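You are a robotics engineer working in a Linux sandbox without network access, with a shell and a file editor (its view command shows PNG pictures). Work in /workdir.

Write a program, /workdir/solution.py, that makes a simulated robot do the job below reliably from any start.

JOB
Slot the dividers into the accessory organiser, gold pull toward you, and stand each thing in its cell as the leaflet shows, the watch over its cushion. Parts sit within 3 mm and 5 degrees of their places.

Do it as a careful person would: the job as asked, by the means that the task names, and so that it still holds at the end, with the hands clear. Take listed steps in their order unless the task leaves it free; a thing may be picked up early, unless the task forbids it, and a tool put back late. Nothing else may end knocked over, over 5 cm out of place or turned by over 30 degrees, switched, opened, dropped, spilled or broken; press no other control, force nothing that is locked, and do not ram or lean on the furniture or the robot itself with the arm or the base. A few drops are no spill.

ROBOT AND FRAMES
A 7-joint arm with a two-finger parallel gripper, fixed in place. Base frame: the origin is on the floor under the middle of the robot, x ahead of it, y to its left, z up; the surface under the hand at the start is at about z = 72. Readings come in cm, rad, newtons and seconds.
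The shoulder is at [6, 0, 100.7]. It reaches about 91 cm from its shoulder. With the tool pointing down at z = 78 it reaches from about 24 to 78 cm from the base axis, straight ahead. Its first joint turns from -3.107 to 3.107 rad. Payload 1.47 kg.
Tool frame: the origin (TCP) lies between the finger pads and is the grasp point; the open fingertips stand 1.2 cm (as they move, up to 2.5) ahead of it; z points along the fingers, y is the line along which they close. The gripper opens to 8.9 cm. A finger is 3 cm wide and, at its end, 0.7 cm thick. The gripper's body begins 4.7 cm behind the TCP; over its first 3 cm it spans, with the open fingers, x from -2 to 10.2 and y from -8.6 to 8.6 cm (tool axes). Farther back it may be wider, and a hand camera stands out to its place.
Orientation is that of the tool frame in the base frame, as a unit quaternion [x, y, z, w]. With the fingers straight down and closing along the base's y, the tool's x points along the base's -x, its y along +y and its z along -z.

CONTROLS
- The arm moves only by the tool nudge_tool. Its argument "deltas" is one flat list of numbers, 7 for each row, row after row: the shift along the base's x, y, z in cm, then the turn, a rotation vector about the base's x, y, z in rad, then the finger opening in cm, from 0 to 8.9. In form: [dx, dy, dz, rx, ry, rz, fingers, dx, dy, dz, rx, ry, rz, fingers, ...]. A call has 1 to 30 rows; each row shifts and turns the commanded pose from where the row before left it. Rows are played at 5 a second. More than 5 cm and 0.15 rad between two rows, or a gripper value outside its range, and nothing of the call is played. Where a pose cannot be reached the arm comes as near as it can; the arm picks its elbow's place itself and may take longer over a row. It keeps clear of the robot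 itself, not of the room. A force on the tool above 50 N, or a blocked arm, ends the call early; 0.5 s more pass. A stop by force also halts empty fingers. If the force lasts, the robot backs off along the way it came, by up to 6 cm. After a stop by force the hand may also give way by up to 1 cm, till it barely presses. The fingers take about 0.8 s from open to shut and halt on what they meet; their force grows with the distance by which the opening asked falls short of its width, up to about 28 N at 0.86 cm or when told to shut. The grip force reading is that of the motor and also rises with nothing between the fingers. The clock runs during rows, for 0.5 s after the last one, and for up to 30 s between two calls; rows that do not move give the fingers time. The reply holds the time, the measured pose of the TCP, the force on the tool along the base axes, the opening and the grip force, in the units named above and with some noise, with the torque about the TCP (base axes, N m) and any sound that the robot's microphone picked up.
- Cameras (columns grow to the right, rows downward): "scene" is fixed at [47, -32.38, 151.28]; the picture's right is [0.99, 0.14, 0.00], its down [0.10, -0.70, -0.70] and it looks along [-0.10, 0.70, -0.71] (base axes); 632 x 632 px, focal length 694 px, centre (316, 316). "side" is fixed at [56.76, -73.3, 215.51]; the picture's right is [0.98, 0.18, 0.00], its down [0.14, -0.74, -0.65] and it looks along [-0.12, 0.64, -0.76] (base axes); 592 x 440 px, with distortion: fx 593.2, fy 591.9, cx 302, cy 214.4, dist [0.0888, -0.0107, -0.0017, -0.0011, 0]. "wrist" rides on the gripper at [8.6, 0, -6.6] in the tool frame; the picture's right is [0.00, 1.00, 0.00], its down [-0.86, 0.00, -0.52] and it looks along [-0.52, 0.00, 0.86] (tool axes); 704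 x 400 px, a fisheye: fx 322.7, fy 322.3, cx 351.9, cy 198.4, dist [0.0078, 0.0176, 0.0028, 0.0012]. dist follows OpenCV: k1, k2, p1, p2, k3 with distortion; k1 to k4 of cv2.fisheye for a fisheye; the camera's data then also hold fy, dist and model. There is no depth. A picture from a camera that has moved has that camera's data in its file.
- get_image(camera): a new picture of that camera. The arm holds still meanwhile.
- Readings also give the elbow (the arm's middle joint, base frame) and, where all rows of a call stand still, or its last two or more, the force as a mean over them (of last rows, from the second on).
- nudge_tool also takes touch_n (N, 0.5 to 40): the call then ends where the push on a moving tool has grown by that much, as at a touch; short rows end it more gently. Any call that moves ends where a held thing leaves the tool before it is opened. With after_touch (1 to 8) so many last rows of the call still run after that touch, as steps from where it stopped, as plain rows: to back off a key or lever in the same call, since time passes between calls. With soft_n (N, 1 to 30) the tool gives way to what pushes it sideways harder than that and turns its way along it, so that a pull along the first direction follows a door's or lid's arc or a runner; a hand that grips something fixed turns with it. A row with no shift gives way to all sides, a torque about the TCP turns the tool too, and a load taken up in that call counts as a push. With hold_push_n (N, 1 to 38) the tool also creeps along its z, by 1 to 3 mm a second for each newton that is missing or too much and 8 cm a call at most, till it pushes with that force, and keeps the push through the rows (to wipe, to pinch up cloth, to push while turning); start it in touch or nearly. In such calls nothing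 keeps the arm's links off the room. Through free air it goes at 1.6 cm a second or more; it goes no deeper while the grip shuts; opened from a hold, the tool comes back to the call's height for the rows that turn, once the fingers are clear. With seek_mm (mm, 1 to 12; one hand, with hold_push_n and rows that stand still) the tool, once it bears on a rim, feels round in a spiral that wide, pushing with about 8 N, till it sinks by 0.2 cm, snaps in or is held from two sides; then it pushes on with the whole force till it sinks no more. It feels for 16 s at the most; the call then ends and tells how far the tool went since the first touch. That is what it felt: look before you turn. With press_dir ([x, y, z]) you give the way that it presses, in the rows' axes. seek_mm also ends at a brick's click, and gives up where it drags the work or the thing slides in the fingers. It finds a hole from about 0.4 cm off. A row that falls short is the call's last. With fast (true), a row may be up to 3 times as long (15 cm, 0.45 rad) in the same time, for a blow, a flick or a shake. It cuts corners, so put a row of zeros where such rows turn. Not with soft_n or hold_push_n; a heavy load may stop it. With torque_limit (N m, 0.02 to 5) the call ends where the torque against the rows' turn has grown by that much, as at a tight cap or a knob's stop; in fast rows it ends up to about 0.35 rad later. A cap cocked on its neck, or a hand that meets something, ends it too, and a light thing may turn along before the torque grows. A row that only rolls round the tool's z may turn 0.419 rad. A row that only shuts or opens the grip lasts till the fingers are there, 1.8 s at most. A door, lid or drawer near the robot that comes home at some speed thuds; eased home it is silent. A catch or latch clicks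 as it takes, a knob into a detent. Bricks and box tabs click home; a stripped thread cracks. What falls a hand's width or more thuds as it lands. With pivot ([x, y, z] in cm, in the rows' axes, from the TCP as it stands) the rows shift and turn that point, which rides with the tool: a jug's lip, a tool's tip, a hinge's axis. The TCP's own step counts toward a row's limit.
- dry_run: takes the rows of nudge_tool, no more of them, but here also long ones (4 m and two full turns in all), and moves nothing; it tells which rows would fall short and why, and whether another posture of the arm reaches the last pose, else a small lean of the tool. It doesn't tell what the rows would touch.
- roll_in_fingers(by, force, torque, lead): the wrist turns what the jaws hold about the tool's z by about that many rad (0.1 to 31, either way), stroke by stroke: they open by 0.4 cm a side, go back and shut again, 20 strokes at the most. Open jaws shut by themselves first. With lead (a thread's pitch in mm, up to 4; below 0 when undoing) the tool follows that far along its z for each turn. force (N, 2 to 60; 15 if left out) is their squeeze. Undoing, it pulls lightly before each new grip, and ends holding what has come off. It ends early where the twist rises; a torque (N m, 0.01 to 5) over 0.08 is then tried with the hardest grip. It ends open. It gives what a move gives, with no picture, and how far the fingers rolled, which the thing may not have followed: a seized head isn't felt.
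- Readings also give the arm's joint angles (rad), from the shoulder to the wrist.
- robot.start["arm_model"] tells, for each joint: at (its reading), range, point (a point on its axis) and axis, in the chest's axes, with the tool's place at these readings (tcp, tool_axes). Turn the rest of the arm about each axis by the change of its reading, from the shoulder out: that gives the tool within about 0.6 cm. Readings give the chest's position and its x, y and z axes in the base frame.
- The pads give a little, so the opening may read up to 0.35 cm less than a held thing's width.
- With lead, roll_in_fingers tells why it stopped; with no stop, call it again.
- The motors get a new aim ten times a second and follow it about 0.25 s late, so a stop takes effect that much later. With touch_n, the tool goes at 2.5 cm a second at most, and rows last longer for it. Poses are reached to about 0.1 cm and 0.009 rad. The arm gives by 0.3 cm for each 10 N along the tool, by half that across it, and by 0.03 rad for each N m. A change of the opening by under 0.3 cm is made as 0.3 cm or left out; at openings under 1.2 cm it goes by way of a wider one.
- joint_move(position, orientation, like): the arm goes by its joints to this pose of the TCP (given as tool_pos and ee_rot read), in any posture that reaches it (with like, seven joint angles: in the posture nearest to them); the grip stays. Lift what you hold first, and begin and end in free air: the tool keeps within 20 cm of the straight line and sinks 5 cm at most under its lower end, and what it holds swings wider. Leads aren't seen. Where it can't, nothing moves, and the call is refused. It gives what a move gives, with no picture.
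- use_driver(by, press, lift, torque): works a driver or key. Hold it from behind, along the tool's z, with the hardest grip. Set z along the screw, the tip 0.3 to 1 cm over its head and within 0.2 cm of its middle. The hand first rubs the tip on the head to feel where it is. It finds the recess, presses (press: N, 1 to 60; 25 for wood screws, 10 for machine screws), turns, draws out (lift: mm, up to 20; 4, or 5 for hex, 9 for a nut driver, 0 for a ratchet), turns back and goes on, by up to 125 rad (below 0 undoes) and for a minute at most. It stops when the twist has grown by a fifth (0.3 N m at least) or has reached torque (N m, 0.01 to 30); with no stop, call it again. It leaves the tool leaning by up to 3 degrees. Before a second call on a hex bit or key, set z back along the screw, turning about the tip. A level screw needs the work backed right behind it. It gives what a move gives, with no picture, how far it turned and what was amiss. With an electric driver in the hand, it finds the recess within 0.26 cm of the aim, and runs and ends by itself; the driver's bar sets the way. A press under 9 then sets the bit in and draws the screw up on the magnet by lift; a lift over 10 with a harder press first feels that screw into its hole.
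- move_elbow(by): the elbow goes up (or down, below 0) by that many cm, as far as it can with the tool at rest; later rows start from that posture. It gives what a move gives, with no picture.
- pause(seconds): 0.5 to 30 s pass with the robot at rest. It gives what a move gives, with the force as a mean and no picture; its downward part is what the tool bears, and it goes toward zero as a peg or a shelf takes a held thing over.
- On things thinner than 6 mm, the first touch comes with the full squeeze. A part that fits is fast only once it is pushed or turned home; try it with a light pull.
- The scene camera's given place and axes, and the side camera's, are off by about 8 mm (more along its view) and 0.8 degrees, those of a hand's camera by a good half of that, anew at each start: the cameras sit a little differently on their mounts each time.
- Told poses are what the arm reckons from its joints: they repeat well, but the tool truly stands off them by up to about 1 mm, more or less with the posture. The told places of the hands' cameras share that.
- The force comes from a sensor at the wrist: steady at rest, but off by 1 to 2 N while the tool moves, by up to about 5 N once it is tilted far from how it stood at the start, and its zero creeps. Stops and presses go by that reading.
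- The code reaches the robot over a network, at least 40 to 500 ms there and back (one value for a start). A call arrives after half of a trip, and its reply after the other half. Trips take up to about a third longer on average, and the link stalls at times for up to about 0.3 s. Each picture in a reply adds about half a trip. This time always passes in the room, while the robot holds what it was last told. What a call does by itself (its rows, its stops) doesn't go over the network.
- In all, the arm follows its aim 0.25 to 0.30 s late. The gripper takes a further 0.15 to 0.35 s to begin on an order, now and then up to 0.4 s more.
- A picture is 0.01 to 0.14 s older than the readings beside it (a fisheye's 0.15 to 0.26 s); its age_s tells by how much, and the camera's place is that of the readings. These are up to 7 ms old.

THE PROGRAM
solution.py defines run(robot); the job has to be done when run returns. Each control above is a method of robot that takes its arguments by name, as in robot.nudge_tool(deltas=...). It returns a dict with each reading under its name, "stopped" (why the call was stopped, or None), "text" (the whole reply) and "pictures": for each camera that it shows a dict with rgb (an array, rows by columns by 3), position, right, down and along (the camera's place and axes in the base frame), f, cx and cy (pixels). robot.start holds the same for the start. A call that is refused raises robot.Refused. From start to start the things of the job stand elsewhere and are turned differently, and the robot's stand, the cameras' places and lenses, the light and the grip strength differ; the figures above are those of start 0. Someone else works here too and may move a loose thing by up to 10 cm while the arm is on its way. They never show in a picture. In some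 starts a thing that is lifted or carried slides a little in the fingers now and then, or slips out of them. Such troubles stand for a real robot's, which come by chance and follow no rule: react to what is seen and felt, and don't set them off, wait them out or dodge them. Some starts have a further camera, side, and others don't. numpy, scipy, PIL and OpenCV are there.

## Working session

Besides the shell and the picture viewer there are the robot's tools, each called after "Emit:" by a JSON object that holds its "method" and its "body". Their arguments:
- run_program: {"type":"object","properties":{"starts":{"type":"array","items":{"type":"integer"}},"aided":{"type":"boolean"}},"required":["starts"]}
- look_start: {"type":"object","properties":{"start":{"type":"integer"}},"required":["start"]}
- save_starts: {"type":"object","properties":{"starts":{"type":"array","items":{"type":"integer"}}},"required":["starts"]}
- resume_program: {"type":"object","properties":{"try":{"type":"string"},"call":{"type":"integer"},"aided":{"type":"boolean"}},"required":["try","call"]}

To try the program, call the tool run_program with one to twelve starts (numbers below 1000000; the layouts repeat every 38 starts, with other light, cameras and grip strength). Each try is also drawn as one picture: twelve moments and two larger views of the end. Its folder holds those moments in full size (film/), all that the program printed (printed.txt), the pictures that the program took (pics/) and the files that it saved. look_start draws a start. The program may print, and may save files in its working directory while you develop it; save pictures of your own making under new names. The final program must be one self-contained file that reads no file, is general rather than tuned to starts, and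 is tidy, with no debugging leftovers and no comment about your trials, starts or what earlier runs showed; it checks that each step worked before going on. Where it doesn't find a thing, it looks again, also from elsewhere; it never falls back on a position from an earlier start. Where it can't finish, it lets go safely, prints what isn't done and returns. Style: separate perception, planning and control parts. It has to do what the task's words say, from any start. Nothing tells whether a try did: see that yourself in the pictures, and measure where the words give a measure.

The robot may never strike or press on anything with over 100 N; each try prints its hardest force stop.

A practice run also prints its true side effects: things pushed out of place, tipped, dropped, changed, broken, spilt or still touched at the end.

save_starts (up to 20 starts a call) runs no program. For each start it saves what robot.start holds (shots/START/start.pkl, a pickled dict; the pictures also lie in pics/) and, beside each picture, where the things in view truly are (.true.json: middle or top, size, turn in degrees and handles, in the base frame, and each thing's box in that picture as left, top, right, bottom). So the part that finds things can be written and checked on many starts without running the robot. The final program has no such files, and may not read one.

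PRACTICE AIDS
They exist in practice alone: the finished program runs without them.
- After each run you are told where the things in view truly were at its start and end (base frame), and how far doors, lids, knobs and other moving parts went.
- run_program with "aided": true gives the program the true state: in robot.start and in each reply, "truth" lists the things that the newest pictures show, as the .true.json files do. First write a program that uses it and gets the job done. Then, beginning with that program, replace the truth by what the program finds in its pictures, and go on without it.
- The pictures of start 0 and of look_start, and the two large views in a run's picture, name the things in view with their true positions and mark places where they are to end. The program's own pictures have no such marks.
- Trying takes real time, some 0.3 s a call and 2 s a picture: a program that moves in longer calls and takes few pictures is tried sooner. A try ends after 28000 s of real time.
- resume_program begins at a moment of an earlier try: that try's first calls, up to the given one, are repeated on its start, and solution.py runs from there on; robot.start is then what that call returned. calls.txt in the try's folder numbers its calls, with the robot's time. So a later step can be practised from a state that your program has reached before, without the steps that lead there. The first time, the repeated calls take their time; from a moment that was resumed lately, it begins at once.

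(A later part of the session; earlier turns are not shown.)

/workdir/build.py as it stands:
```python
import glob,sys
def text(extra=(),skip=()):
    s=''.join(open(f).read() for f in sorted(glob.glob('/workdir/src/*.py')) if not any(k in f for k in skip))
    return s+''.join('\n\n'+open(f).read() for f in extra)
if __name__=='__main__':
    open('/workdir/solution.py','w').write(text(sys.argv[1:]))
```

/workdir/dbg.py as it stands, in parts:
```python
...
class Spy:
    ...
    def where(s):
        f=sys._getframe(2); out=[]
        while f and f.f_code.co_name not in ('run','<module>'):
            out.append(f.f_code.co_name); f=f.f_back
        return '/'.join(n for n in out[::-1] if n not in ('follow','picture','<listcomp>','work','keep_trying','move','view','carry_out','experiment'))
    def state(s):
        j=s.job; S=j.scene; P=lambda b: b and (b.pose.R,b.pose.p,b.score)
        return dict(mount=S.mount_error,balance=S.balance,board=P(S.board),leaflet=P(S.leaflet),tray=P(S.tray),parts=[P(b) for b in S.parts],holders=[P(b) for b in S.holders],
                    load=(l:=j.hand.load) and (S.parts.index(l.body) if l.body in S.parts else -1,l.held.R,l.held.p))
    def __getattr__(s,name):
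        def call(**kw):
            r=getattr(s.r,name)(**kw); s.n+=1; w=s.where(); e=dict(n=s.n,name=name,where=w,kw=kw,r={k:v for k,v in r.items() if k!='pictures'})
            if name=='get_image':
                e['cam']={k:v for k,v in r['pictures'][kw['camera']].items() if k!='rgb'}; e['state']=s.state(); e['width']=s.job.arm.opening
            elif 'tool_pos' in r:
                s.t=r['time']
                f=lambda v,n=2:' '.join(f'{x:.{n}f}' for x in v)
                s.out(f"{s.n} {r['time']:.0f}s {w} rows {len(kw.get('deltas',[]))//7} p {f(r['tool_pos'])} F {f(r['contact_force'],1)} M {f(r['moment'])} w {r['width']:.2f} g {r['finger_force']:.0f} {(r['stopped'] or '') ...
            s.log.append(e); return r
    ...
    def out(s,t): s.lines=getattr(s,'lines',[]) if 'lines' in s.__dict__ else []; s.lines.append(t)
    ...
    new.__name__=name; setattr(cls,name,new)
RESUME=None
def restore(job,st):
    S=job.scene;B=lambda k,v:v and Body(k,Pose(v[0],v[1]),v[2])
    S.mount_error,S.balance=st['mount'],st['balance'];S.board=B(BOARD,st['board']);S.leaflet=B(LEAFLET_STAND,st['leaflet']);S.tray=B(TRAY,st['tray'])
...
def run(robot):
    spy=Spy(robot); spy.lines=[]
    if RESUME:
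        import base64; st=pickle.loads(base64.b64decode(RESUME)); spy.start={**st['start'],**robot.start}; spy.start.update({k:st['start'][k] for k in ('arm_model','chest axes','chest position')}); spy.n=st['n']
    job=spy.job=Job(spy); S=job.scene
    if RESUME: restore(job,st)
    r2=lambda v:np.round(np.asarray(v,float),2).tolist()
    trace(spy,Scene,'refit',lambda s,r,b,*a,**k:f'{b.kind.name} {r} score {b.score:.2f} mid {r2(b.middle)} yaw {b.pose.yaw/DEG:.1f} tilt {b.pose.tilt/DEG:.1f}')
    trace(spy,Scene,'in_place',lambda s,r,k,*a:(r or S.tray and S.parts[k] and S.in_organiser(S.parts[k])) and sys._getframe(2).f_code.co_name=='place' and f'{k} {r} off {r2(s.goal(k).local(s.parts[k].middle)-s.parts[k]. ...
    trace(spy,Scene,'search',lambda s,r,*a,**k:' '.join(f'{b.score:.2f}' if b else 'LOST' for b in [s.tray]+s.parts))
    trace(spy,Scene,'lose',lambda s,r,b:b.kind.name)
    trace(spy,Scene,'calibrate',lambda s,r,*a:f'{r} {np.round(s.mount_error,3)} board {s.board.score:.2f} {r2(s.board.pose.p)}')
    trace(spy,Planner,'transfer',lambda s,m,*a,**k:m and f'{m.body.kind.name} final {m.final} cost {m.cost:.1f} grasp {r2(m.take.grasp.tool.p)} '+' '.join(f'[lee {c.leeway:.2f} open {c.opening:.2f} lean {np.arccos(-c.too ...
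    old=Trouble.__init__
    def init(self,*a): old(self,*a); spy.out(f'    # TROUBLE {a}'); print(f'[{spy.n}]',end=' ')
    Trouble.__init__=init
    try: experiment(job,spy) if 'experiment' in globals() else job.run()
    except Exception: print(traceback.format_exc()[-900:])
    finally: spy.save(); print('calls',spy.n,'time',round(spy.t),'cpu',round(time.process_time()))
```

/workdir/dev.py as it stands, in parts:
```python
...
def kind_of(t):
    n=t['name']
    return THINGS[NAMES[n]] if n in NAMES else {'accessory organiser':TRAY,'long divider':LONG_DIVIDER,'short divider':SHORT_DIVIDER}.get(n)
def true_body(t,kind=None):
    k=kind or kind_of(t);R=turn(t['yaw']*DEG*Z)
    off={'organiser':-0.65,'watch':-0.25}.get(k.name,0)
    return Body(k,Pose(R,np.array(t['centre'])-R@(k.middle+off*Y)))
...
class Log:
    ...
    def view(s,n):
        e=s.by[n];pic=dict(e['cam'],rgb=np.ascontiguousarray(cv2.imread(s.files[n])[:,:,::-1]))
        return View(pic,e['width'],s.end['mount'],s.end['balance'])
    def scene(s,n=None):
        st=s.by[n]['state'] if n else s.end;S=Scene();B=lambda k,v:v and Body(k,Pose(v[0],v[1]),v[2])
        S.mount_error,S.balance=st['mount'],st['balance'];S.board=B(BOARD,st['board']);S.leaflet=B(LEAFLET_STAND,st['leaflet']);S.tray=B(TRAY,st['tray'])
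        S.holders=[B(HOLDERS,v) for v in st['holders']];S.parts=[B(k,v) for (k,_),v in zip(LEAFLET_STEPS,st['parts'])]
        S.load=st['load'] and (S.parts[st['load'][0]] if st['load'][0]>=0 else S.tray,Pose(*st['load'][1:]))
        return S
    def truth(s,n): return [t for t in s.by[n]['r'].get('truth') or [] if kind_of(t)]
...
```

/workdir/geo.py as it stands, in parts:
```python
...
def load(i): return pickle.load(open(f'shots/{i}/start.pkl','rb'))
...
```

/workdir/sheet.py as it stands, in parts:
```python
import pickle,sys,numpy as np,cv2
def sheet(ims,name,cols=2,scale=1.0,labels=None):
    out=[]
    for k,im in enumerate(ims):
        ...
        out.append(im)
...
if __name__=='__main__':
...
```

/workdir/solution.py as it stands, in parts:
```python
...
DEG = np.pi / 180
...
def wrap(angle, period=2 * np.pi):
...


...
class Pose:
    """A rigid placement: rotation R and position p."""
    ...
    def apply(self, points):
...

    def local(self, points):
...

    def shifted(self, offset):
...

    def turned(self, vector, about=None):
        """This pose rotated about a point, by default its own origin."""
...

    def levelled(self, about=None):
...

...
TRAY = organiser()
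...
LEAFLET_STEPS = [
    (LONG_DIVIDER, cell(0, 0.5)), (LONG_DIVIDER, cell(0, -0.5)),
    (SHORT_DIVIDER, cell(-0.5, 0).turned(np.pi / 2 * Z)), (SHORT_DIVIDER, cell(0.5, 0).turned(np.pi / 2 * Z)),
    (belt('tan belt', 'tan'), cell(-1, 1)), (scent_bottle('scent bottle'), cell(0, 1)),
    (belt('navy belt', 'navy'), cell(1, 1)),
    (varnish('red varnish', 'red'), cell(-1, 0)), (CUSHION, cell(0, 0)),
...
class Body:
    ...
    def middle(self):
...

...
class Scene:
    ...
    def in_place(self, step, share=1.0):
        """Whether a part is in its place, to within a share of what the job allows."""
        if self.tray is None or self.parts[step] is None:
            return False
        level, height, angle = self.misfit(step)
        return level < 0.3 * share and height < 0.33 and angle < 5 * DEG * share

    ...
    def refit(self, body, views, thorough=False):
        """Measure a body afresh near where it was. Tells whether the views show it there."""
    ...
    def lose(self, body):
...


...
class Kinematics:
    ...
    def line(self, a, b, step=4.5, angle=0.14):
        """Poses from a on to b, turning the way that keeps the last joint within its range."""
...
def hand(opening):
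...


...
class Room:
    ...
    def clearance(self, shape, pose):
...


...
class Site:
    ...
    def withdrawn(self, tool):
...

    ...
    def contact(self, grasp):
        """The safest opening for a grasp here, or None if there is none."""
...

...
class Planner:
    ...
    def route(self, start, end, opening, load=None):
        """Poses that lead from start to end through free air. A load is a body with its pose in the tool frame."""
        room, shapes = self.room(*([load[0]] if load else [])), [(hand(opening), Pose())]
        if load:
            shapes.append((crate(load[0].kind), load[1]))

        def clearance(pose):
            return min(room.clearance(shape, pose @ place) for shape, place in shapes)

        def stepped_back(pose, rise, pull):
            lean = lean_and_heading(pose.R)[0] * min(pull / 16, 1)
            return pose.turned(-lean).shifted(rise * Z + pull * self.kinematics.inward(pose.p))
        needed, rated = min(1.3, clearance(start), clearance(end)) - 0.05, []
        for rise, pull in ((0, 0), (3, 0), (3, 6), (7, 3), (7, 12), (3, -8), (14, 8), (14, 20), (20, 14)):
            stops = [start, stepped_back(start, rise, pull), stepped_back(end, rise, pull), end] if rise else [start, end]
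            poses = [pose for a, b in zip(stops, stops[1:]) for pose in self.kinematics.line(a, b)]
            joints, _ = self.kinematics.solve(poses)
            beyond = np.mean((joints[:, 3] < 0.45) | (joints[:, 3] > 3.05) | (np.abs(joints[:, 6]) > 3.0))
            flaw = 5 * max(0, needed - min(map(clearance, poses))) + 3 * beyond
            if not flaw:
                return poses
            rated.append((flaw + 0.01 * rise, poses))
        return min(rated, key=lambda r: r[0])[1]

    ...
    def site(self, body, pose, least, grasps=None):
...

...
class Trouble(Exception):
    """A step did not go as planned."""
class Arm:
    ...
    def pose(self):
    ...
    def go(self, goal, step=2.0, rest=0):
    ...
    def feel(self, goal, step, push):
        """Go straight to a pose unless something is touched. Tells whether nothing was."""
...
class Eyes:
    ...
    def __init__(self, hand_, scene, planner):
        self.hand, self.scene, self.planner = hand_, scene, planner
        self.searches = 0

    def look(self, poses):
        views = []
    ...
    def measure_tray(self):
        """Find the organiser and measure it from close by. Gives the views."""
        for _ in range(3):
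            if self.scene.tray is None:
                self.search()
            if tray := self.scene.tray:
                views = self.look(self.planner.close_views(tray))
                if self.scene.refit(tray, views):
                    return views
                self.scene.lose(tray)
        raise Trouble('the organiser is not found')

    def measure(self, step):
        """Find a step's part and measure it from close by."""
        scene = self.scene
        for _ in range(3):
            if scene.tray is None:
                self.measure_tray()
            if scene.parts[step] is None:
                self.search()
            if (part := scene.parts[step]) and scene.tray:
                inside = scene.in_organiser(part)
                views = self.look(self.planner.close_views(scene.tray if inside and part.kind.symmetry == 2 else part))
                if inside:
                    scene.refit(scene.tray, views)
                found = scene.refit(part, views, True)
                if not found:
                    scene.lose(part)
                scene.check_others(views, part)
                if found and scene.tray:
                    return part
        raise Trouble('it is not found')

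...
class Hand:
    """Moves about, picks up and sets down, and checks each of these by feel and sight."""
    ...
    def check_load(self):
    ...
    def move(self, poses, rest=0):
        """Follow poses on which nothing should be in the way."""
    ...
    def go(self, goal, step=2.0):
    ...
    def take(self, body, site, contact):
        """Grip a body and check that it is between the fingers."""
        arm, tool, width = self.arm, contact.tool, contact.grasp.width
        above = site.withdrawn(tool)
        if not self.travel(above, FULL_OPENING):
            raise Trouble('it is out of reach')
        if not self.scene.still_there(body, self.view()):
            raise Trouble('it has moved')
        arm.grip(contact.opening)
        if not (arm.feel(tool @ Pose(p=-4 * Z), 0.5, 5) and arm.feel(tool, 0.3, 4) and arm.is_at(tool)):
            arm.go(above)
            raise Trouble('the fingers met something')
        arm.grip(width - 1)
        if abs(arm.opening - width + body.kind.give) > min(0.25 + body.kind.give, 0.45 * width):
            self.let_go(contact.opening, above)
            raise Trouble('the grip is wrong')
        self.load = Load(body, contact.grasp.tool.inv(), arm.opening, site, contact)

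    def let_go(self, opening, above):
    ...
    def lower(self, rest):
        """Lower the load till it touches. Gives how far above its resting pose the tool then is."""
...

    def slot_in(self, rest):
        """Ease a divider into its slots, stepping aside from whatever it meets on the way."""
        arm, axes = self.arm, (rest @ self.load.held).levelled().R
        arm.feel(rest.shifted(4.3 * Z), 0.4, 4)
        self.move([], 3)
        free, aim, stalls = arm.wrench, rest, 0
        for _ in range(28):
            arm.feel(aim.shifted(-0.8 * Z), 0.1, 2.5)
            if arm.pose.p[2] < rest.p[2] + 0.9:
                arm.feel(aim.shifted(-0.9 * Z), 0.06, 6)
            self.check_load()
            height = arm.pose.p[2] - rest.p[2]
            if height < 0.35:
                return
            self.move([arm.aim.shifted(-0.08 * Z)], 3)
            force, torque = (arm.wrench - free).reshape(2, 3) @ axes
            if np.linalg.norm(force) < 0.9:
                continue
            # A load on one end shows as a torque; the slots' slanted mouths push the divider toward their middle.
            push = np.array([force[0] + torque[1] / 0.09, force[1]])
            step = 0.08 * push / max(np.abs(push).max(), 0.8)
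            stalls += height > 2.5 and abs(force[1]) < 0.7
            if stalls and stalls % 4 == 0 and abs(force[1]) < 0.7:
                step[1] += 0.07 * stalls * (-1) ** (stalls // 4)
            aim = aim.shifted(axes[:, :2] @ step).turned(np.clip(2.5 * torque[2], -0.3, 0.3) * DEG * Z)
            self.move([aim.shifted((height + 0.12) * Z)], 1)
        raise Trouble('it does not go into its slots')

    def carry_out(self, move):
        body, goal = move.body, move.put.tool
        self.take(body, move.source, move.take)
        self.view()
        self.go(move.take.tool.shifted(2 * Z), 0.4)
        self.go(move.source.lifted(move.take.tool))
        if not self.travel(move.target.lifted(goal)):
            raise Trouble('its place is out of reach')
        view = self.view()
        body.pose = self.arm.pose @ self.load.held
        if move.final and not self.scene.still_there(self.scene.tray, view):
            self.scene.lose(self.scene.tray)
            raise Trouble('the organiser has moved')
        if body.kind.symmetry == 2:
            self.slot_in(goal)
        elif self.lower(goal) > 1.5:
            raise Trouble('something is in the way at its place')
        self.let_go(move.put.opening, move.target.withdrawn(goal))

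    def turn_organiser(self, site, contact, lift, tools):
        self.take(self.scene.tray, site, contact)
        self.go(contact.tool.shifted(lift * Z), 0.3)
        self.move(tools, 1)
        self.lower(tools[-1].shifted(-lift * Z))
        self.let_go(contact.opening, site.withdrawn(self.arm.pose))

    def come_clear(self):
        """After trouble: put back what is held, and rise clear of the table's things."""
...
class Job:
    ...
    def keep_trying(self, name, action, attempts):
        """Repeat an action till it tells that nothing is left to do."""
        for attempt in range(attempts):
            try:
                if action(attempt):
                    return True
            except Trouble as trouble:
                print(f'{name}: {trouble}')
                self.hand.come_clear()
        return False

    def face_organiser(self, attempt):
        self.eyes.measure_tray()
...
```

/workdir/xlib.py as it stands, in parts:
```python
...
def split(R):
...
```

```bash
cd /workdir && cat > ed.py <<'E'
def sub(f,a,b,n=1):
    f=f if '.' in f else [p for p in __import__('glob').glob('/workdir/src/*.py') if p.split('/')[-1].startswith(f)][0]
    s=open(f).read();assert a in s,(f,a);open(f,'w').write(s.replace(a,b,n))
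def between(f,a,b,new):
    f=f if '.' in f else [p for p in __import__('glob').glob('/workdir/src/*.py') if p.split('/')[-1].startswith(f)][0]
    s=open(f).read();i=s.index(a);j=s.index(b,i+1) if b else len(s);open(f,'w').write(s[:i]+new+s[j:])
E
python3 - <<'E'
from ed import *
between('k','    def slot_in(','    def carry_out(','''    def slot_in(self, rest):
        """Ease a divider into its slots, stepping aside from whatever it meets on the way.

        Heights are those of the tool over its resting pose. The slots' mouths are met at 3 cm and a
        crossing divider's notches at 1.5 cm, or higher by as much as the divider has slid in the fingers.
        """
        arm, axes = self.arm, (rest @ self.load.held).levelled().R
        arm.feel(rest.shifted(5 * Z), 0.4, 4)
        self.move([], 3)
        free, aim, stalls = arm.wrench, rest, 0
        for _ in range(24):
            arm.feel(aim.shifted(-0.8 * Z), 0.1, 2.5)
            if arm.pose.p[2] < rest.p[2] + 2.2:
                arm.feel(aim.shifted(-0.9 * Z), 0.06, 6.5)
            self.check_load()
            height = arm.pose.p[2] - rest.p[2]
            self.move([arm.aim.shifted(-0.08 * Z)], 3)
            force, torque = (arm.wrench - free).reshape(2, 3) @ axes
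            if height < 0.35 or (height < 1.3 and force[2] > 1.5):
                return
            if np.linalg.norm(force) < 0.9:
                continue
            # A load on one end shows as a torque; the slots' slanted mouths push the divider toward their middle.
            push = np.array([force[0] + torque[1] / 0.09, force[1]])
            step = 0.08 * push / max(np.abs(push).max(), 0.8)
            if abs(force[1]) < 0.7:
                stalls += 1
                step[1] += (stalls % 4 == 0) * (0.07 if height > 2.5 else 0.025) * stalls * (-1) ** (stalls // 4)
            offset = np.clip((aim.p - rest.p) @ axes[:, :2] + step, -0.7, 0.7)
            aim = Pose(aim.R, rest.p + axes[:, :2] @ offset).turned(np.clip(2 * torque[2], -0.25, 0.25) * DEG * Z)
            self.move([aim.shifted((height + 0.12) * Z)], 1)
        raise Trouble('it does not go into its slots')

''')
sub('k',"elif self.lower(goal) > 1.5:","elif self.lower(goal) > 1.9:")
sub('k',"        self.view()\n        self.go(move.take","        self.go(move.take")
sub('k',"""        self.lower(tools[-1].shifted(-lift * Z))
        self.let_go(contact.opening, site.withdrawn(self.arm.pose))
""","""        self.lower(tools[-1].shifted(-lift * Z))
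        self.let_go(contact.opening, site.withdrawn(self.arm.pose))
        self.scene.tray.pose = self.scene.tray.pose.levelled()
""")
sub('k',"""        self.searches = 0
""","""        self.searches = 0
        self.tray_in_doubt = False
""")
sub('k',"""                if self.scene.refit(tray, views):
                    return views
""","""                if self.scene.refit(tray, views):
                    self.tray_in_doubt = False
                    return views
""")
sub('k',"            if scene.tray is None:\n                self.measure_tray()","            if scene.tray is None or self.tray_in_doubt:\n                self.measure_tray()")
sub('k',"""                self.hand.come_clear()
        return False
""","""                self.hand.come_clear()
                self.eyes.tray_in_doubt = True
        return False
""")
sub('k',"""            self.scene.lose(self.scene.tray)
            raise Trouble('the organiser has moved')""","""            raise Trouble('the organiser has moved')""")
sub('f',"return level < 0.3 * share and height < 0.33 and angle < 5 * DEG * share","return level < 0.3 * share and height < 0.6 and angle < 5 * DEG * share")
sub('i',"needed, rated = min(1.3, clearance(start)","needed, rated = min(1.9 if load else 1.3, clearance(start)")
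sub('i',"self.kinematics.line(a, b)]","self.kinematics.line(a, b, 2.5 if load else 4.5)]")
s=open('dbg.py').read()
s=s.replace("            r=getattr(s.r,name)(**kw); s.n+=1; w=s.where();","""            w=s.where(); L=s.job and s.job.hand.load
            if DROP and name=='nudge_tool' and L and w=='place/travel' and s.dropping(L):
                d=np.reshape(kw['deltas'],(-1,7)).copy(); k=int(s.rng.integers(0,max(1,len(d)-3))); asked=d[0,6]; d=d[:k+4]; d[k:,6]=min(L.width+1.5,8.9)
                s.out(f'    # INJECT {L.body.kind.name} row {k} of {len(kw["deltas"])//7}'); print(f'<drop {L.body.kind.name} {s.n}>',end=' ')
                s.r.nudge_tool(deltas=d.ravel().tolist()); s.n+=1; r=dict(s.r.nudge_tool(deltas=[0,0,0,0,0,0,asked]),stopped='the held thing left the tool')
            else: r=getattr(s.r,name)(**kw)
            s.n+=1;""")
s=s.replace("    def state(s):","""    def dropping(s,L):
        k=s.job.scene.parts.index(L.body)
        if k in s.todrop: s.todrop.remove(k); return True
    def state(s):""")
s=s.replace("RESUME=None\n","RESUME=None\nDROP=None\n")
s=s.replace("    if RESUME: restore(job,st)\n","""    if RESUME: restore(job,st)
    spy.rng=np.random.default_rng(int(abs(robot.start['tool_pos'][0]*977+robot.start['joint angles'][3]*1e5+sum(p['rgb'][::9,::9].sum() for p in robot.start['pictures'].values()))))
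    spy.todrop=list(DROP(spy.rng)) if DROP else []
    take=Hand.take
    def take2(self,*a): take(self,*a); self.view()
    Hand.take=take2
""")
s=s.replace("'carry_out','experiment')","'carry_out','experiment','take2')")
open('dbg.py','w').write(s)
s=open('build.py').read()
s=s.replace("    open('/workdir/solution.py','w').write(text(sys.argv[1:]))","""    t=text([a for a in sys.argv[1:] if a.endswith('.py')])
    for a in sys.argv[1:]:
        if a.startswith('DROP='): t=t.replace('DROP=None','DROP=lambda r:'+a[5:])
    compile(t,'s','exec');open('/workdir/solution.py','w').write(t)""")
open('build.py','w').write(s)
E
cat > score.py <<'E'
"""true end state from the last aided pictures"""
from dev import *
for run in sys.argv[1:]:
    L=Log(run);T={}
    for e in L.pics[-3:]:
        for t in L.truth(e['n']): T[(t['name'],tuple(t['centre']))]=t
    T=list(T.values());tr=[t for t in T if kind_of(t) is TRAY]
    if not tr: print(run,'no tray');continue
    tray=true_body(tr[0]);out=[];worst=[0,0]
    for k,(kind,place) in enumerate(LEAFLET_STEPS):
        g=tray.pose@place;c=[t for t in T if kind_of(t) is kind]
        if not c: out.append(f'{kind.name} unseen');continue
        t=min(c,key=lambda t:np.linalg.norm(true_body(t).middle-g.apply(kind.middle)));b=true_body(t);off=g.local(b.middle)-kind.middle
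        a=abs(wrap(b.pose.yaw-g.yaw,2*np.pi/(kind.symmetry or 1e9)))/DEG;d=np.linalg.norm(off[:2]);worst=[max(worst[0],d),max(worst[1],a,t['tilt'])]
        if d>0.22 or abs(off[2])>0.15 or a>3 or t['tilt']>3: out.append(f'{kind.name} {off} yaw {a:.0f} tilt {t["tilt"]}')
    print(run,'tray yaw off',round(wrap(tray.pose.yaw-L.scene().board.pose.yaw)/DEG,1),'worst',np.round(worst,2),'; '.join(out))
E
python3 score.py 014_start57 014_start45 014_start61 012_start0 012_start9; python3 build.py dbg.py "DROP=r.choice(np.arange(4,14),5,replace=False)"
```

```text
014_start57 tray yaw off -0.2 worst [0.15 1.  ] 
014_start45 tray yaw off 0.0 worst [0.22 2.  ] 
014_start61 tray yaw off 1.0 worst [0.19 1.  ] 
012_start0 tray yaw off 0.0 worst [0.18 1.  ] 
012_start9 tray yaw off -0.0 worst [0.18 4.  ] tan belt [0.1  0.05 0.03] yaw 4 tilt 0
```

```bash
cd /workdir; ls; wc -l src/*.py; ls runs | tail -20
```

```text
belts.py
build.py
cal.py
col.py
col2.py
col3.py
dbg.py
dev.py
e1.py
ed.py
geo.py
inhand.py
lg.sh
mont.py
p1.py
p2.py
p3.py
pics
resume.py
runs
score.py
sheet.py
shots
slides.py
slog.py
solution.py
src
start0
t1.py
t10.py
t11.py
t12.py
t13.py
t14.py
t2.py
t3.py
t4.py
t5.py
t6.py
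t7.py
t8.py
t9.py
tmp
tr.py
v1.py
v2.py
v3.py
v4.py
x1.py
x2.py
x3.py
x4.py
xlib.py
  170 src/a_geometry.py
  179 src/b_kit.py
  181 src/c_view.py
  196 src/d_fit.py
  240 src/e_find.py
  105 src/f_scene.py
   80 src/g_reach.py
  171 src/h_grasp.py
  212 src/i_plan.py
   79 src/j_arm.py
  318 src/k_job.py
 1931 total
010_start1
010_start11
010_start14
010_start15
010_start21
010_start23
010_start29
010_start32
010_start7
010_start8
011_start0
011_start3
012_start0
012_start3
012_start9
013_start3
014_start42
014_start45
014_start57
014_start61
```

```bash
cd /workdir; cat src/a_*.py src/b_*.py src/c_*.py
```

```text
"""Assemble the accessory organiser as its leaflet shows.

The file has five parts: geometry, the kit's catalogue, perception, planning and control.
Lengths are in cm and angles in rad. A thing's own frame has its origin in the middle of its
foot and its z axis upright; the organiser's gold pull lies on its own -y side.
"""
import itertools
from dataclasses import dataclass, field
from functools import cache, cached_property, partial

import cv2
import numpy as np
from scipy import ndimage
from scipy.optimize import least_squares
from scipy.spatial import ConvexHull, KDTree
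from scipy.spatial.transform import Rotation

# ======================================================================================
# Geometry
# ======================================================================================

X, Y, Z = np.eye(3)
DEG = np.pi / 180


def unit(v):
    return v / (np.linalg.norm(v, axis=-1, keepdims=True) + 1e-12)


def wrap(angle, period=2 * np.pi):
    return (angle + period / 2) % period - period / 2


def turn(vector):
    """Rotation matrix of a rotation vector."""
    return cv2.Rodrigues(np.asarray(vector, float))[0]


def turn_vector(matrix):
    return Rotation.from_matrix(matrix).as_rotvec()


def swing(a, b):
    """Shortest rotation vector that takes direction a to direction b."""
    axis = np.cross(a, b)
    sine = np.linalg.norm(axis)
    return axis / (sine + 1e-12) * np.arctan2(sine, np.dot(a, b))


class Pose:
    """A rigid placement: rotation R and position p."""

    def __init__(self, R=None, p=(0, 0, 0)):
        self.R = np.eye(3) if R is None else np.asarray(R, float)
        self.p = np.array(p, float)

    @staticmethod
    def flat(x, y, z=0.0, yaw=0.0):
        return Pose(turn(yaw * Z), (x, y, z))

    def __matmul__(self, other):
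        return Pose(self.R @ other.R, self.R @ other.p + self.p)

    def inv(self):
        return Pose(self.R.T, -self.R.T @ self.p)

    def apply(self, points):
        return np.asarray(points, float) @ self.R.T + self.p

    def local(self, points):
        return (np.asarray(points, float) - self.p) @ self.R

    def shifted(self, offset):
        return Pose(self.R, self.p + offset)

    def turned(self, vector, about=None):
        """This pose rotated about a point, by default its own origin."""
        about = self.p if about is None else about
        rotation = turn(vector)
        return Pose(rotation @ self.R, about + rotation @ (self.p - about))

    def levelled(self, about=None):
        return self.turned(swing(self.R[:, 2], Z), about)

    @property
    def yaw(self):
        upright = turn(swing(self.R[:, 2], Z)) @ self.R
        return np.arctan2(upright[1, 0], upright[0, 0])

    @property
    def tilt(self):
        return np.arccos(np.clip(self.R[2, 2], -1, 1))

    def gap_to(self, other):
        """Distance and angle to another pose."""
        return np.linalg.norm(other.p - self.p), np.linalg.norm(turn_vector(other.R @ self.R.T))


class Solid:
    """A convex body, given by its corner points."""

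    def __init__(self, points, material=None):
        hull = ConvexHull(points)
        self.points = np.asarray(points, float)[hull.vertices]
        self.planes = np.unique(hull.equations.round(4), axis=0).astype(np.float32)
        self.material = material
        self.centre = (self.points.min(0) + self.points.max(0)) / 2
        self.radius = np.linalg.norm(self.points - self.centre, axis=1).max()

    def distance(self, points):
        """Signed distance to the nearest face plane: negative inside, never too large outside."""
        return (points @ self.planes[:, :3].T + self.planes[:, 3]).max(-1)

    def skin(self, spacing):
        """Points spread over the surface, edges included."""
        rows = []
        for corners in self.points[ConvexHull(self.points).simplices]:
            count = int(np.linalg.norm(corners - np.roll(corners, 1, 0), axis=1).max() / spacing) + 2
            u, v = np.triu_indices(count)
            rows.append(np.stack([u, v - u, count - 1 - v], 1) / (count - 1) @ corners)
        points = np.vstack([self.points, *rows])
        return points[np.unique((points / (spacing, spacing, 0.6 * spacing)).round(), axis=0, return_index=True)[1]]

    def crossed(self, eye, points, grow=0.0):
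        """Which of the segments from the eye to the points pass through the body."""
        normals = self.planes[:, :3]
        start = normals @ eye.astype(np.float32) + self.planes[:, 3] - np.float32(grow)
        rate = (points - eye).astype(np.float32) @ normals.T
        rate[np.abs(rate) < 1e-6] = 1e-6
        t = -start / rate
        enter = np.where(rate < 0, t, 0).max(1)
        leave = np.where(rate > 0, t, 1).min(1)
        return enter < np.minimum(leave, 1)


def box(xs, ys, zs, material=None):
    return Solid(np.array(list(itertools.product(xs, ys, zs)), float), material)


def circle(radius, z, count=32):
    a = np.arange(count) * 2 * np.pi / count
    return np.stack([radius * np.cos(a), radius * np.sin(a), np.full(count, float(z))], 1)


def rounded_square(half, corner, z, count=5):
    quarter = np.linspace(0, np.pi / 2, count)
    arc = np.stack([half - corner + corner * np.cos(quarter), half - corner + corner * np.sin(quarter),
                    np.full(count, float(z))], 1)
    return np.vstack([arc @ turn(k * np.pi / 2 * Z).T for k in range(4)])


def lathe(profile, material=None):
    """A round body from (radius, height) pairs."""
    return Solid(np.vstack([circle(r, z) for r, z in profile]), material)


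def square_column(profile, material=None):
    """A body with rounded upright edges from (half width, corner radius, height) triples."""
    return Solid(np.vstack([rounded_square(*row) for row in profile]), material)


def resample(path, count, lengths=None):
    """Evenly spaced points on a closed polygon, with their tangents."""
    step = np.roll(path, -1, 0) - path
    lengths = np.linalg.norm(step, axis=1) if lengths is None else lengths
    ends = np.cumsum(lengths)
    at = (np.arange(count) + 0.5) * ends[-1] / count
    k = np.searchsorted(ends, at)
    part = 1 - (ends[k] - at) / lengths[k]
    return path[k] + step[k] * part[:, None], unit(step[k])


# ======================================================================================
# Catalogue: the kit's parts and where the leaflet puts them
# ======================================================================================

TABLE_HEIGHT = 72.0
BOARD_HALF = np.array([44.0, 16.5])
FELT_HALF = BOARD_HALF - 0.6
BOARD_THICKNESS = 0.9
TRAY_HALF = np.array([10.9, 9.7])
TRAY_WALL, TRAY_HEIGHT, TRAY_FLOOR = 0.6, 4.3, 1.3
CELL = np.array([7.0, 6.2])
DIVIDER_HEIGHT, DIVIDER_THICKNESS = 3.0, 0.4
LEAFLET_HALF_WIDTH, LEAFLET_LENGTH, LEAFLET_LEAN = 20.9, 30.7, 30 * DEG


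@dataclass
class Mark:
    """A closed curve on a surface: a step in shade, or a thin line (ridge)."""
    path: np.ndarray
    ridge: bool = False
    weight: float = 1.0


@dataclass
class Hold:
    """A way to grip: the stretch of the axis that the pads may bear on, and its width."""
    low: float
    high: float
    width: float
    sides: int = 0  # closing directions in a full turn; 0 for a round part
    axis: Pose = field(default_factory=Pose)  # its z is the gripped axis, its y a closing direction
    cost: float = 0.0


@dataclass(eq=False)
class Kind:
    name: str
    solids: list
    marks: list = field(default_factory=list)
    symmetry: int = 1  # turns about its axis that look alike; 0 for a round thing
    holds: list = field(default_factory=list)
    bore: float = 0.0  # radius of a hole along the axis
    coiled: bool = False
    give: float = 0.15  # by how much less than its width a grip on it reads

    def __post_init__(self):
        self.points = np.vstack([s.points for s in self.solids])
        self.height = self.points[:, 2].max()
        self.middle = np.array([0, 0, self.height / 2])
        self.reach = np.linalg.norm(self.points - self.middle, axis=1).max()
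        self.pale = self.symmetry != 2 and self.solids[0].material in ('white', 'grey')

    @cached_property
    def skin(self):
        return np.vstack([s.skin(max(0.4, self.reach / 25)) for s in self.solids])


def spiral(first, last, z):
    """One turn about the axis, from the +x side round to it, with a changing radius."""
    ring = circle(1, z, 48)
    ring[:, :2] *= np.linspace(first, last, len(ring))[:, None]
    return ring


def belt(name, material):
    buckle = np.array([(2.3, y, z) for y, z in ((-1.07, 0.35), (1.07, 0.35), (1.07, 3.6), (-1.07, 3.6))])
    return Kind(name, [Solid(np.vstack([spiral(2.11, 2.39, z) for z in (0, 4)]), material)],
                [Mark(spiral(2.11, 2.39, 4)), Mark(spiral(0.61, 0.89, 4)), Mark(buckle, True, 2.0)],
                1, [Hold(0.5, 4.0, 5.0)], coiled=True)


def varnish(name, material):
    return Kind(name, [lathe([(1.4, 0), (1.72, 0.24), (1.72, 2.85), (1.32, 3.4), (0.77, 3.82)], material),
                       lathe([(0.77, 3.82), (0.66, 7.2)], 'black')],
                [], 0, [Hold(4.0, 7.2, 1.6), Hold(0.3, 2.9, 3.45)])


def scent_bottle(name):
    return Kind(name, [square_column([(1.9, 0.47, 0), (1.9, 0.47, 4.5), (1.14, 0.47, 5.3)], 'amber'),
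                       lathe([(1.07, 5.3), (1.07, 7.2)], 'gold')],
                [Mark(circle(1.07, 7.2))], 4, [Hold(0.3, 4.5, 3.8, 4)])


def cushion(name):
    return Kind(name, [lathe([(2.53, 0), (2.53, 3.2)], 'grey'), lathe([(1.9, 3.2), (1.9, 5.35), (1.5, 6)], 'grey')],
                [Mark(circle(2.53, 3.2)), Mark(circle(1.5, 6))], 0,
                [Hold(3.3, 5.35, 3.8), Hold(0.3, 3.2, 5.05)], give=0.4)


def ring_case(name, material):
    shell = square_column([(1.8, 0.72, 0), (2, 0.72, 0.3), (2, 0.72, 3.8), (1.65, 0.72, 4.6)], material)
    return Kind(name, [shell], [Mark(rounded_square(2.02, 0.72, 2.48), ridge=True)], 4, [Hold(0.3, 4.1, 4.0, 4)])


def balm_pot(name):
    return Kind(name, [lathe([(2.15, 0), (2.35, 3.35), (2.35, 4.6)], 'green')],
                [Mark(circle(2.36, 3.35), ridge=True)], 0, [Hold(0.3, 4.6, 4.7)])


def watch(name):
    return Kind(name, [lathe([(2.42, 0), (2.42, 1.8)], 'gold'), box((-0.95, 0.95), (-2.88, -2.3), (0, 1.8), 'gold')],
                [Mark(circle(2.28, 1.8), True, 0.5)], 1, [Hold(0.2, 1.8, 4.9)], bore=2.15)


def divider(name, material, half, notch_at, notches_up):
    y = (-DIVIDER_THICKNESS / 2, DIVIDER_THICKNESS / 2)
    low, high = (0, DIVIDER_HEIGHT / 2), (DIVIDER_HEIGHT / 2, DIVIDER_HEIGHT)
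    whole, cut = (low, high) if notches_up else (high, low)
    near, far = notch_at - 0.27, notch_at + 0.27
    return Kind(name, [box((-half, half), y, whole, material)]
                + [box(x, y, cut, material) for x in ((-half, -far), (-near, near), (far, half))],
                [], 2, [Hold(0.3, DIVIDER_HEIGHT, DIVIDER_THICKNESS, 2, Pose(p=x * X), 0.25 * abs(x))
                        for x in (0, -1.2, 1.2, -6.2, 6.2)])


def organiser():
    outer, inner, top = TRAY_HALF, TRAY_HALF - TRAY_WALL + 0.02, TRAY_HEIGHT - 0.05
    corners = np.array([(-1, -1), (1, -1), (1, 1), (-1, 1), (-1, -1)])
    walls = [Solid([(*(c * half), z) for c in corners[k:k + 2]
                    for half, z in ((outer, 0), (outer, top), (inner + 0.12, 0), (inner, top))], 'mahogany')
             for k in range(4)]
    lining = box(*zip(-inner, inner), (TRAY_FLOOR - 0.02, TRAY_FLOOR), 'lining')
    holds = [Hold(1.8, TRAY_HEIGHT, TRAY_WALL, 2, Pose.flat(*(side * (TRAY_HALF - TRAY_WALL / 2)), 0, yaw))
             for side, yaw in (((0, 1), 0), ((1, 0), np.pi / 2), ((-1, 0), np.pi / 2))]
    return Kind('organiser', [*walls, lining], [], 2, holds)


def leaflet(thickness):
    top = LEAFLET_LENGTH * np.array([np.sin(LEAFLET_LEAN), np.cos(LEAFLET_LEAN)])
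    return Kind('leaflet', [Solid([(x, *yz) for x in (-LEAFLET_HALF_WIDTH, LEAFLET_HALF_WIDTH)
                                   for yz in ((0, 0), top, (thickness, 0))])])


def cell(column, row, z=0.0):
    return Pose(p=(column * CELL[0], row * CELL[1], TRAY_FLOOR + z))


BOARD = Kind('board', [box((-FELT_HALF[0], FELT_HALF[0]), (-FELT_HALF[1], FELT_HALF[1]), (-0.01, 0), 'felt')])
LEAFLET_SHEET, LEAFLET_STAND = leaflet(0.1), leaflet(19.3)
HOLDERS = Kind('holders', [box((x - 0.85, x + 0.85), (-0.85, 0.85), (0, 1.1)) for x in (-6.5, 6.5)])
TRAY = organiser()
PULL = Kind('pull', [box((-2.1, 2.1), (-TRAY_HALF[1] - 1.3, -TRAY_HALF[1]), (2.8, 3.5), 'gold')])
LONG_DIVIDER = divider('long divider', 'white', 10.2, CELL[0] / 2, True)
SHORT_DIVIDER = divider('short divider', 'rose', 9.0, CELL[1] / 2, False)
CUSHION, WATCH = cushion('watch cushion'), watch('watch')

# The leaflet's steps in their order: each part with its place in the organiser's frame.
LEAFLET_STEPS = [
    (LONG_DIVIDER, cell(0, 0.5)), (LONG_DIVIDER, cell(0, -0.5)),
    (SHORT_DIVIDER, cell(-0.5, 0).turned(np.pi / 2 * Z)), (SHORT_DIVIDER, cell(0.5, 0).turned(np.pi / 2 * Z)),
    (belt('tan belt', 'tan'), cell(-1, 1)), (scent_bottle('scent bottle'), cell(0, 1)),
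    (belt('navy belt', 'navy'), cell(1, 1)),
    (varnish('red varnish', 'red'), cell(-1, 0)), (CUSHION, cell(0, 0)),
    (varnish('white varnish', 'white'), cell(1, 0)),
    (ring_case('purple ring case', 'purple'), cell(-1, -1)), (balm_pot('balm pot'), cell(0, -1)),
    (ring_case('teal ring case', 'teal'), cell(1, -1)),
    (WATCH, cell(0, 0, 3.2))]

# Each material's colour against the felt's (see View.colours): the mean, and the lower triangle
# of the root of the covariance.
PALETTE = {
    'amber': ((0.13, 0.39, -0.75), (0.340, -0.017, 0.043, -0.018, -0.108, 0.126)),
    'black': ((-0.60, 0.13, -0.12), (0.337, -0.015, 0.063, -0.012, -0.005, 0.045)),
    'felt': ((0.00, 0.00, 0.00), (0.237, -0.002, 0.026, 0.001, -0.008, 0.023)),
    'gold': ((-0.07, 0.30, -0.72), (0.446, -0.008, 0.084, -0.004, -0.138, 0.086)),
    'green': ((0.43, -0.18, -0.32), (0.298, -0.015, 0.040, 0.003, 0.005, 0.027)),
    'grey': ((0.08, 0.10, -0.10), (0.365, -0.014, 0.033, 0.008, -0.016, 0.027)),
    'lining': ((0.20, 0.28, -0.14), (0.248, 0.001, 0.022, 0.001, -0.002, 0.020)),
    'mahogany': ((-0.58, 0.49, -0.21), (0.377, -0.016, 0.106, -0.007, -0.041, 0.043)),
    'navy': ((-0.28, -0.03, 0.24), (0.356, 0.001, 0.059, -0.004, -0.056, 0.044)),
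    'purple': ((-0.08, 0.40, 0.40), (0.331, -0.011, 0.074, 0.013, 0.104, 0.061)),
    'red': ((-0.25, 1.05, -0.07), (0.319, -0.028, 0.212, -0.023, 0.048, 0.092)),
    'rose': ((0.03, 0.47, -0.08), (0.369, -0.017, 0.038, 0.002, -0.002, 0.027)),
    'tan': ((-0.01, 0.47, -0.55), (0.320, -0.010, 0.037, 0.002, -0.046, 0.052)),
    'teal': ((-0.15, -0.50, -0.12), (0.313, -0.023, 0.186, 0.017, -0.024, 0.031)),
    'white': ((0.52, 0.12, -0.20), (0.380, -0.011, 0.030, 0.002, -0.012, 0.026)),
    'wood': ((0.43, 0.28, -0.42), (0.291, -0.024, 0.035, 0.026, -0.032, 0.037))}


# ======================================================================================
# Perception
# ======================================================================================

# The hand camera's nominal place in the tool frame (columns: right, down, along).
CAMERA_MOUNT = Pose(turn(-0.5435 * Y) @ np.stack([Y, -X, Z], 1), (8.64, -0.03, -6.65))


def fingertip_lead(opening):
    """How far the fingertips stand ahead of the TCP; the fingers swing on links."""
    return 1.2 + np.sqrt(5.5 ** 2 - (opening / 2 - 0.85) ** 2) - np.sqrt(5.5 ** 2 - 3.6 ** 2)


def finger_solids(opening):
    """The pads, fingers and links of the hand, in the tool frame."""
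    tip, solids = fingertip_lead(opening), []
    for side in (-1, 1):
        def y(offset):
            return side * (opening / 2 + offset)
        solids += [box((-1.5, 1.5), (y(0), y(0.7)), (tip - 4, tip)),
                   box((-1.4, 1.4), (y(0), y(1.5)), (tip - 5.5, tip - 0.7)),
                   Solid([(x, *yz) for x in (-1.6, 1.6) for yz in
                          ((y(0.5), tip - 4.0), (y(2.0), tip - 4.0), (y(4.2), -5.5), (y(4.2), -8), (0, -8))])]
    return solids


COLOUR_PITCH, COLOUR_ORIGIN, COLOUR_BINS = np.array([0.15, 0.02, 0.02]), np.array([-2.1, -1.2, -1.5]), (27, 150, 120)


@cache
def likeness_tables():
    """For each material and colour: how that material compares with the likeliest one, from 0 to 1."""
    colours = np.indices(COLOUR_BINS).reshape(3, -1).T * COLOUR_PITCH + COLOUR_ORIGIN
    odds = {}
    for material, (mean, triangle) in PALETTE.items():
        root = np.zeros((3, 3))
        root[np.tril_indices(3)] = triangle
        off = (((colours - mean) @ np.linalg.inv(root).T) ** 2).sum(1)
        odds[material] = ((1 + off / 6) ** -4.5 / np.linalg.det(root)).astype(np.float32)
    best = np.maximum(np.max(list(odds.values()), 0), 0.5)
    return {material: np.sqrt(value / best) for material, value in odds.items()}


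class View:
    """One picture with its camera."""

    def __init__(self, picture, opening=None, mount_error=np.zeros(6), balance=np.zeros(3)):
        self.rgb = picture['rgb']
        self.focal = np.array([picture['f'], picture.get('fy', picture['f'])])
        self.centre = np.array([picture['cx'], picture['cy']])
        self.fisheye = picture.get('model') == 'fisheye'
        self.dist = np.array(picture.get('dist', np.zeros(5)), float)
        axes = np.stack([picture['right'], picture['down'], picture['along']], 1)
        self.told = Pose(Rotation.from_matrix(axes).as_matrix(), picture['position'])
        self.tool = self.told @ CAMERA_MOUNT.inv()
        self.opening = opening
        self.correct(mount_error, balance)

    def correct(self, mount_error, balance):
        """Take account of how the camera sits on its mount, and of the felt's colour in its pictures."""
        self.camera = self.told @ Pose(turn(mount_error[3:]), mount_error[:3])
        self.eye = self.camera.p
        self.balance = balance
        self._valid = None
        self._cache = {}

    def project(self, points):
        q = self.camera.local(points)
        r = np.hypot(q[..., 0], q[..., 1]) + 1e-9
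        k = self.dist
        if self.fisheye:
            t = np.arctan2(r, q[..., 2])
            s = t * t
            scale = t * (1 + s * (k[0] + s * (k[1] + s * (k[2] + s * k[3])))) / r
        else:
            depth = np.maximum(q[..., 2], 1e-3)
            s = np.minimum((r / depth) ** 2, 1.0)
            scale = (1 + s * (k[0] + s * k[1])) / depth
        return q[..., :2] * scale[..., None] * self.focal + self.centre

    def directions(self, pixels):
        """Unit rays of a fisheye's pixels, in the camera's frame."""
        xy = (pixels - self.centre) / self.focal
        r = np.linalg.norm(xy, axis=1) + 1e-9
        t, k = r.copy(), self.dist
        for _ in range(12):
            s = t * t
            t = r / (1 + s * (k[0] + s * (k[1] + s * (k[2] + s * k[3]))))
        return np.column_stack([xy * (np.sin(t) / r)[:, None], np.cos(t)])

    @property
    def valid(self):
        """Mask of the pixels that show the room rather than the hand or the lens's rim."""
        if self._valid is None:
            mask = np.zeros(self.rgb.shape[:2], np.uint8)
            mask[2:-2, 2:-2] = 1
            if self.fisheye:
                mask &= cv2.circle(np.zeros_like(mask), self.centre.astype(int), 340, 1, -1)
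            if self.opening is not None:
                for solid in finger_solids(self.opening):
                    pixels = self.project(self.tool.apply(solid.points))
                    outline = cv2.convexHull(pixels.round().astype(np.int32))
                    cv2.fillConvexPoly(mask, outline, 0)
                    cv2.polylines(mask, [outline], True, 0, 9)
            self._valid = mask
        return self._valid

    @staticmethod
    def sample(image, pixels, border=cv2.BORDER_REPLICATE):
        grid = pixels.astype(np.float32).reshape(-1, pixels.shape[-2] if pixels.ndim > 2 else 1, 2)
        values = cv2.remap(image, grid, None, cv2.INTER_LINEAR, borderMode=border)
        return values.reshape(pixels.shape[:-1] + image.shape[2:])

    def sees(self, pixels):
        return self.sample(self.valid, pixels, cv2.BORDER_CONSTANT) > 0

    def colours(self, blur=0.7):
        """Brightness and two colour ratios on a log scale, so that shade shifts only the first."""
        if blur not in self._cache:
            log = np.log(cv2.GaussianBlur(self.rgb.astype(np.float32), (0, 0), blur) + 12)
            self._cache[blur] = log @ np.array([[1 / 3, 1, 0], [1 / 3, -1, -1], [1 / 3, 0, 1]], np.float32)
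        return self._cache[blur]

    def likeness(self, material):
        """How much each pixel looks like a material."""
        if 'bins' not in self._cache:
            bins = np.rint((self.colours() - self.balance - COLOUR_ORIGIN) / COLOUR_PITCH).astype(int)
            self._cache['bins'] = np.ravel_multi_index(bins.transpose(2, 0, 1), COLOUR_BINS, 'clip').astype(np.int32)
        if material not in self._cache:
            self._cache[material] = likeness_tables()[material][self._cache['bins']]
        return self._cache[material]


def match_features(views):
    """Ray pairs of the same spots in different hand pictures: (view i, view j, ray i, ray j)."""
    sift = cv2.SIFT_create(2000, contrastThreshold=0.012, enable_precise_upscale=True)
    features = []
    for view in views:
        grey = np.sqrt(cv2.cvtColor(view.rgb, cv2.COLOR_RGB2GRAY) * 255.0).astype(np.uint8)
        keys, text = sift.detectAndCompute(grey, cv2.erode(view.valid, np.ones((15, 15), np.uint8)))
        features.append((view.directions(np.array([k.pt for k in keys])), unit(np.sqrt(text))))
    pairs = []
    for i, j in itertools.combinations(range(len(views)), 2):
        if np.linalg.norm(views[i].eye - views[j].eye) < 3:
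            continue
        likeness = features[i][1] @ features[j][1].T
        best = likeness.argmax(1)
        second, first = np.partition(likeness, -2, axis=1)[:, -2:].T
        good = (likeness.argmax(0)[best] == np.arange(len(best))) & (1 - first < 0.64 * (1 - second))
        pairs.append(np.column_stack([np.tile([i, j], (good.sum(), 1)), features[i][0][good], features[j][0][best[good]]]))
    return np.vstack(pairs)


def intersect_rays(views, pairs, error):
    """For each ray pair under a mount error: its miss in pixels, its crossing and the lesser range."""
    cameras = [v.told @ Pose(turn(error[3:]), error[:3]) for v in views]
    R, p = np.array([c.R for c in cameras]), np.array([c.p for c in cameras])
    i, j = pairs[:, 0].astype(int), pairs[:, 1].astype(int)
    a, b = np.einsum('nij,nj->ni', R[i], pairs[:, 2:5]), np.einsum('nij,nj->ni', R[j], pairs[:, 5:8])
    base = p[j] - p[i]
    lever = np.sqrt((np.cross(base, a) ** 2).sum(1) + (np.cross(base, b) ** 2).sum(1))
    miss = (np.cross(a, b) * base).sum(1) / lever * views[0].focal[0]
    cosine, along_a, along_b = (a * b).sum(1), (a * base).sum(1), (b * base).sum(1)
    range_a = (along_a - cosine * along_b) / (1 - cosine ** 2 + 1e-9)
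    range_b = (cosine * along_a - along_b) / (1 - cosine ** 2 + 1e-9)
    return miss, p[i] + a * range_a[:, None], np.minimum(range_a, range_b)


def calibrate_mount(views):
    """How the hand camera sits on its mount, and the cloud of spots that this was found from."""
    pairs, error = match_features(views), np.zeros(6)
    spread = np.array([0.5, 0.5, 0.6, 0.01, 0.01, 0.01])
    miss, _, distance = intersect_rays(views, pairs, error)
    pairs = pairs[(np.abs(miss) < 15) & (distance > 8)]
    for scale in (3.0, 1.0, 0.4):
        error = least_squares(lambda e: np.r_[intersect_rays(views, pairs, e)[0], 0.2 * e / spread], error,
                              loss='cauchy', f_scale=scale, x_scale=spread).x
    miss, cloud, _ = intersect_rays(views, pairs, error)
    return error, cloud[np.abs(miss) < 0.7]
```

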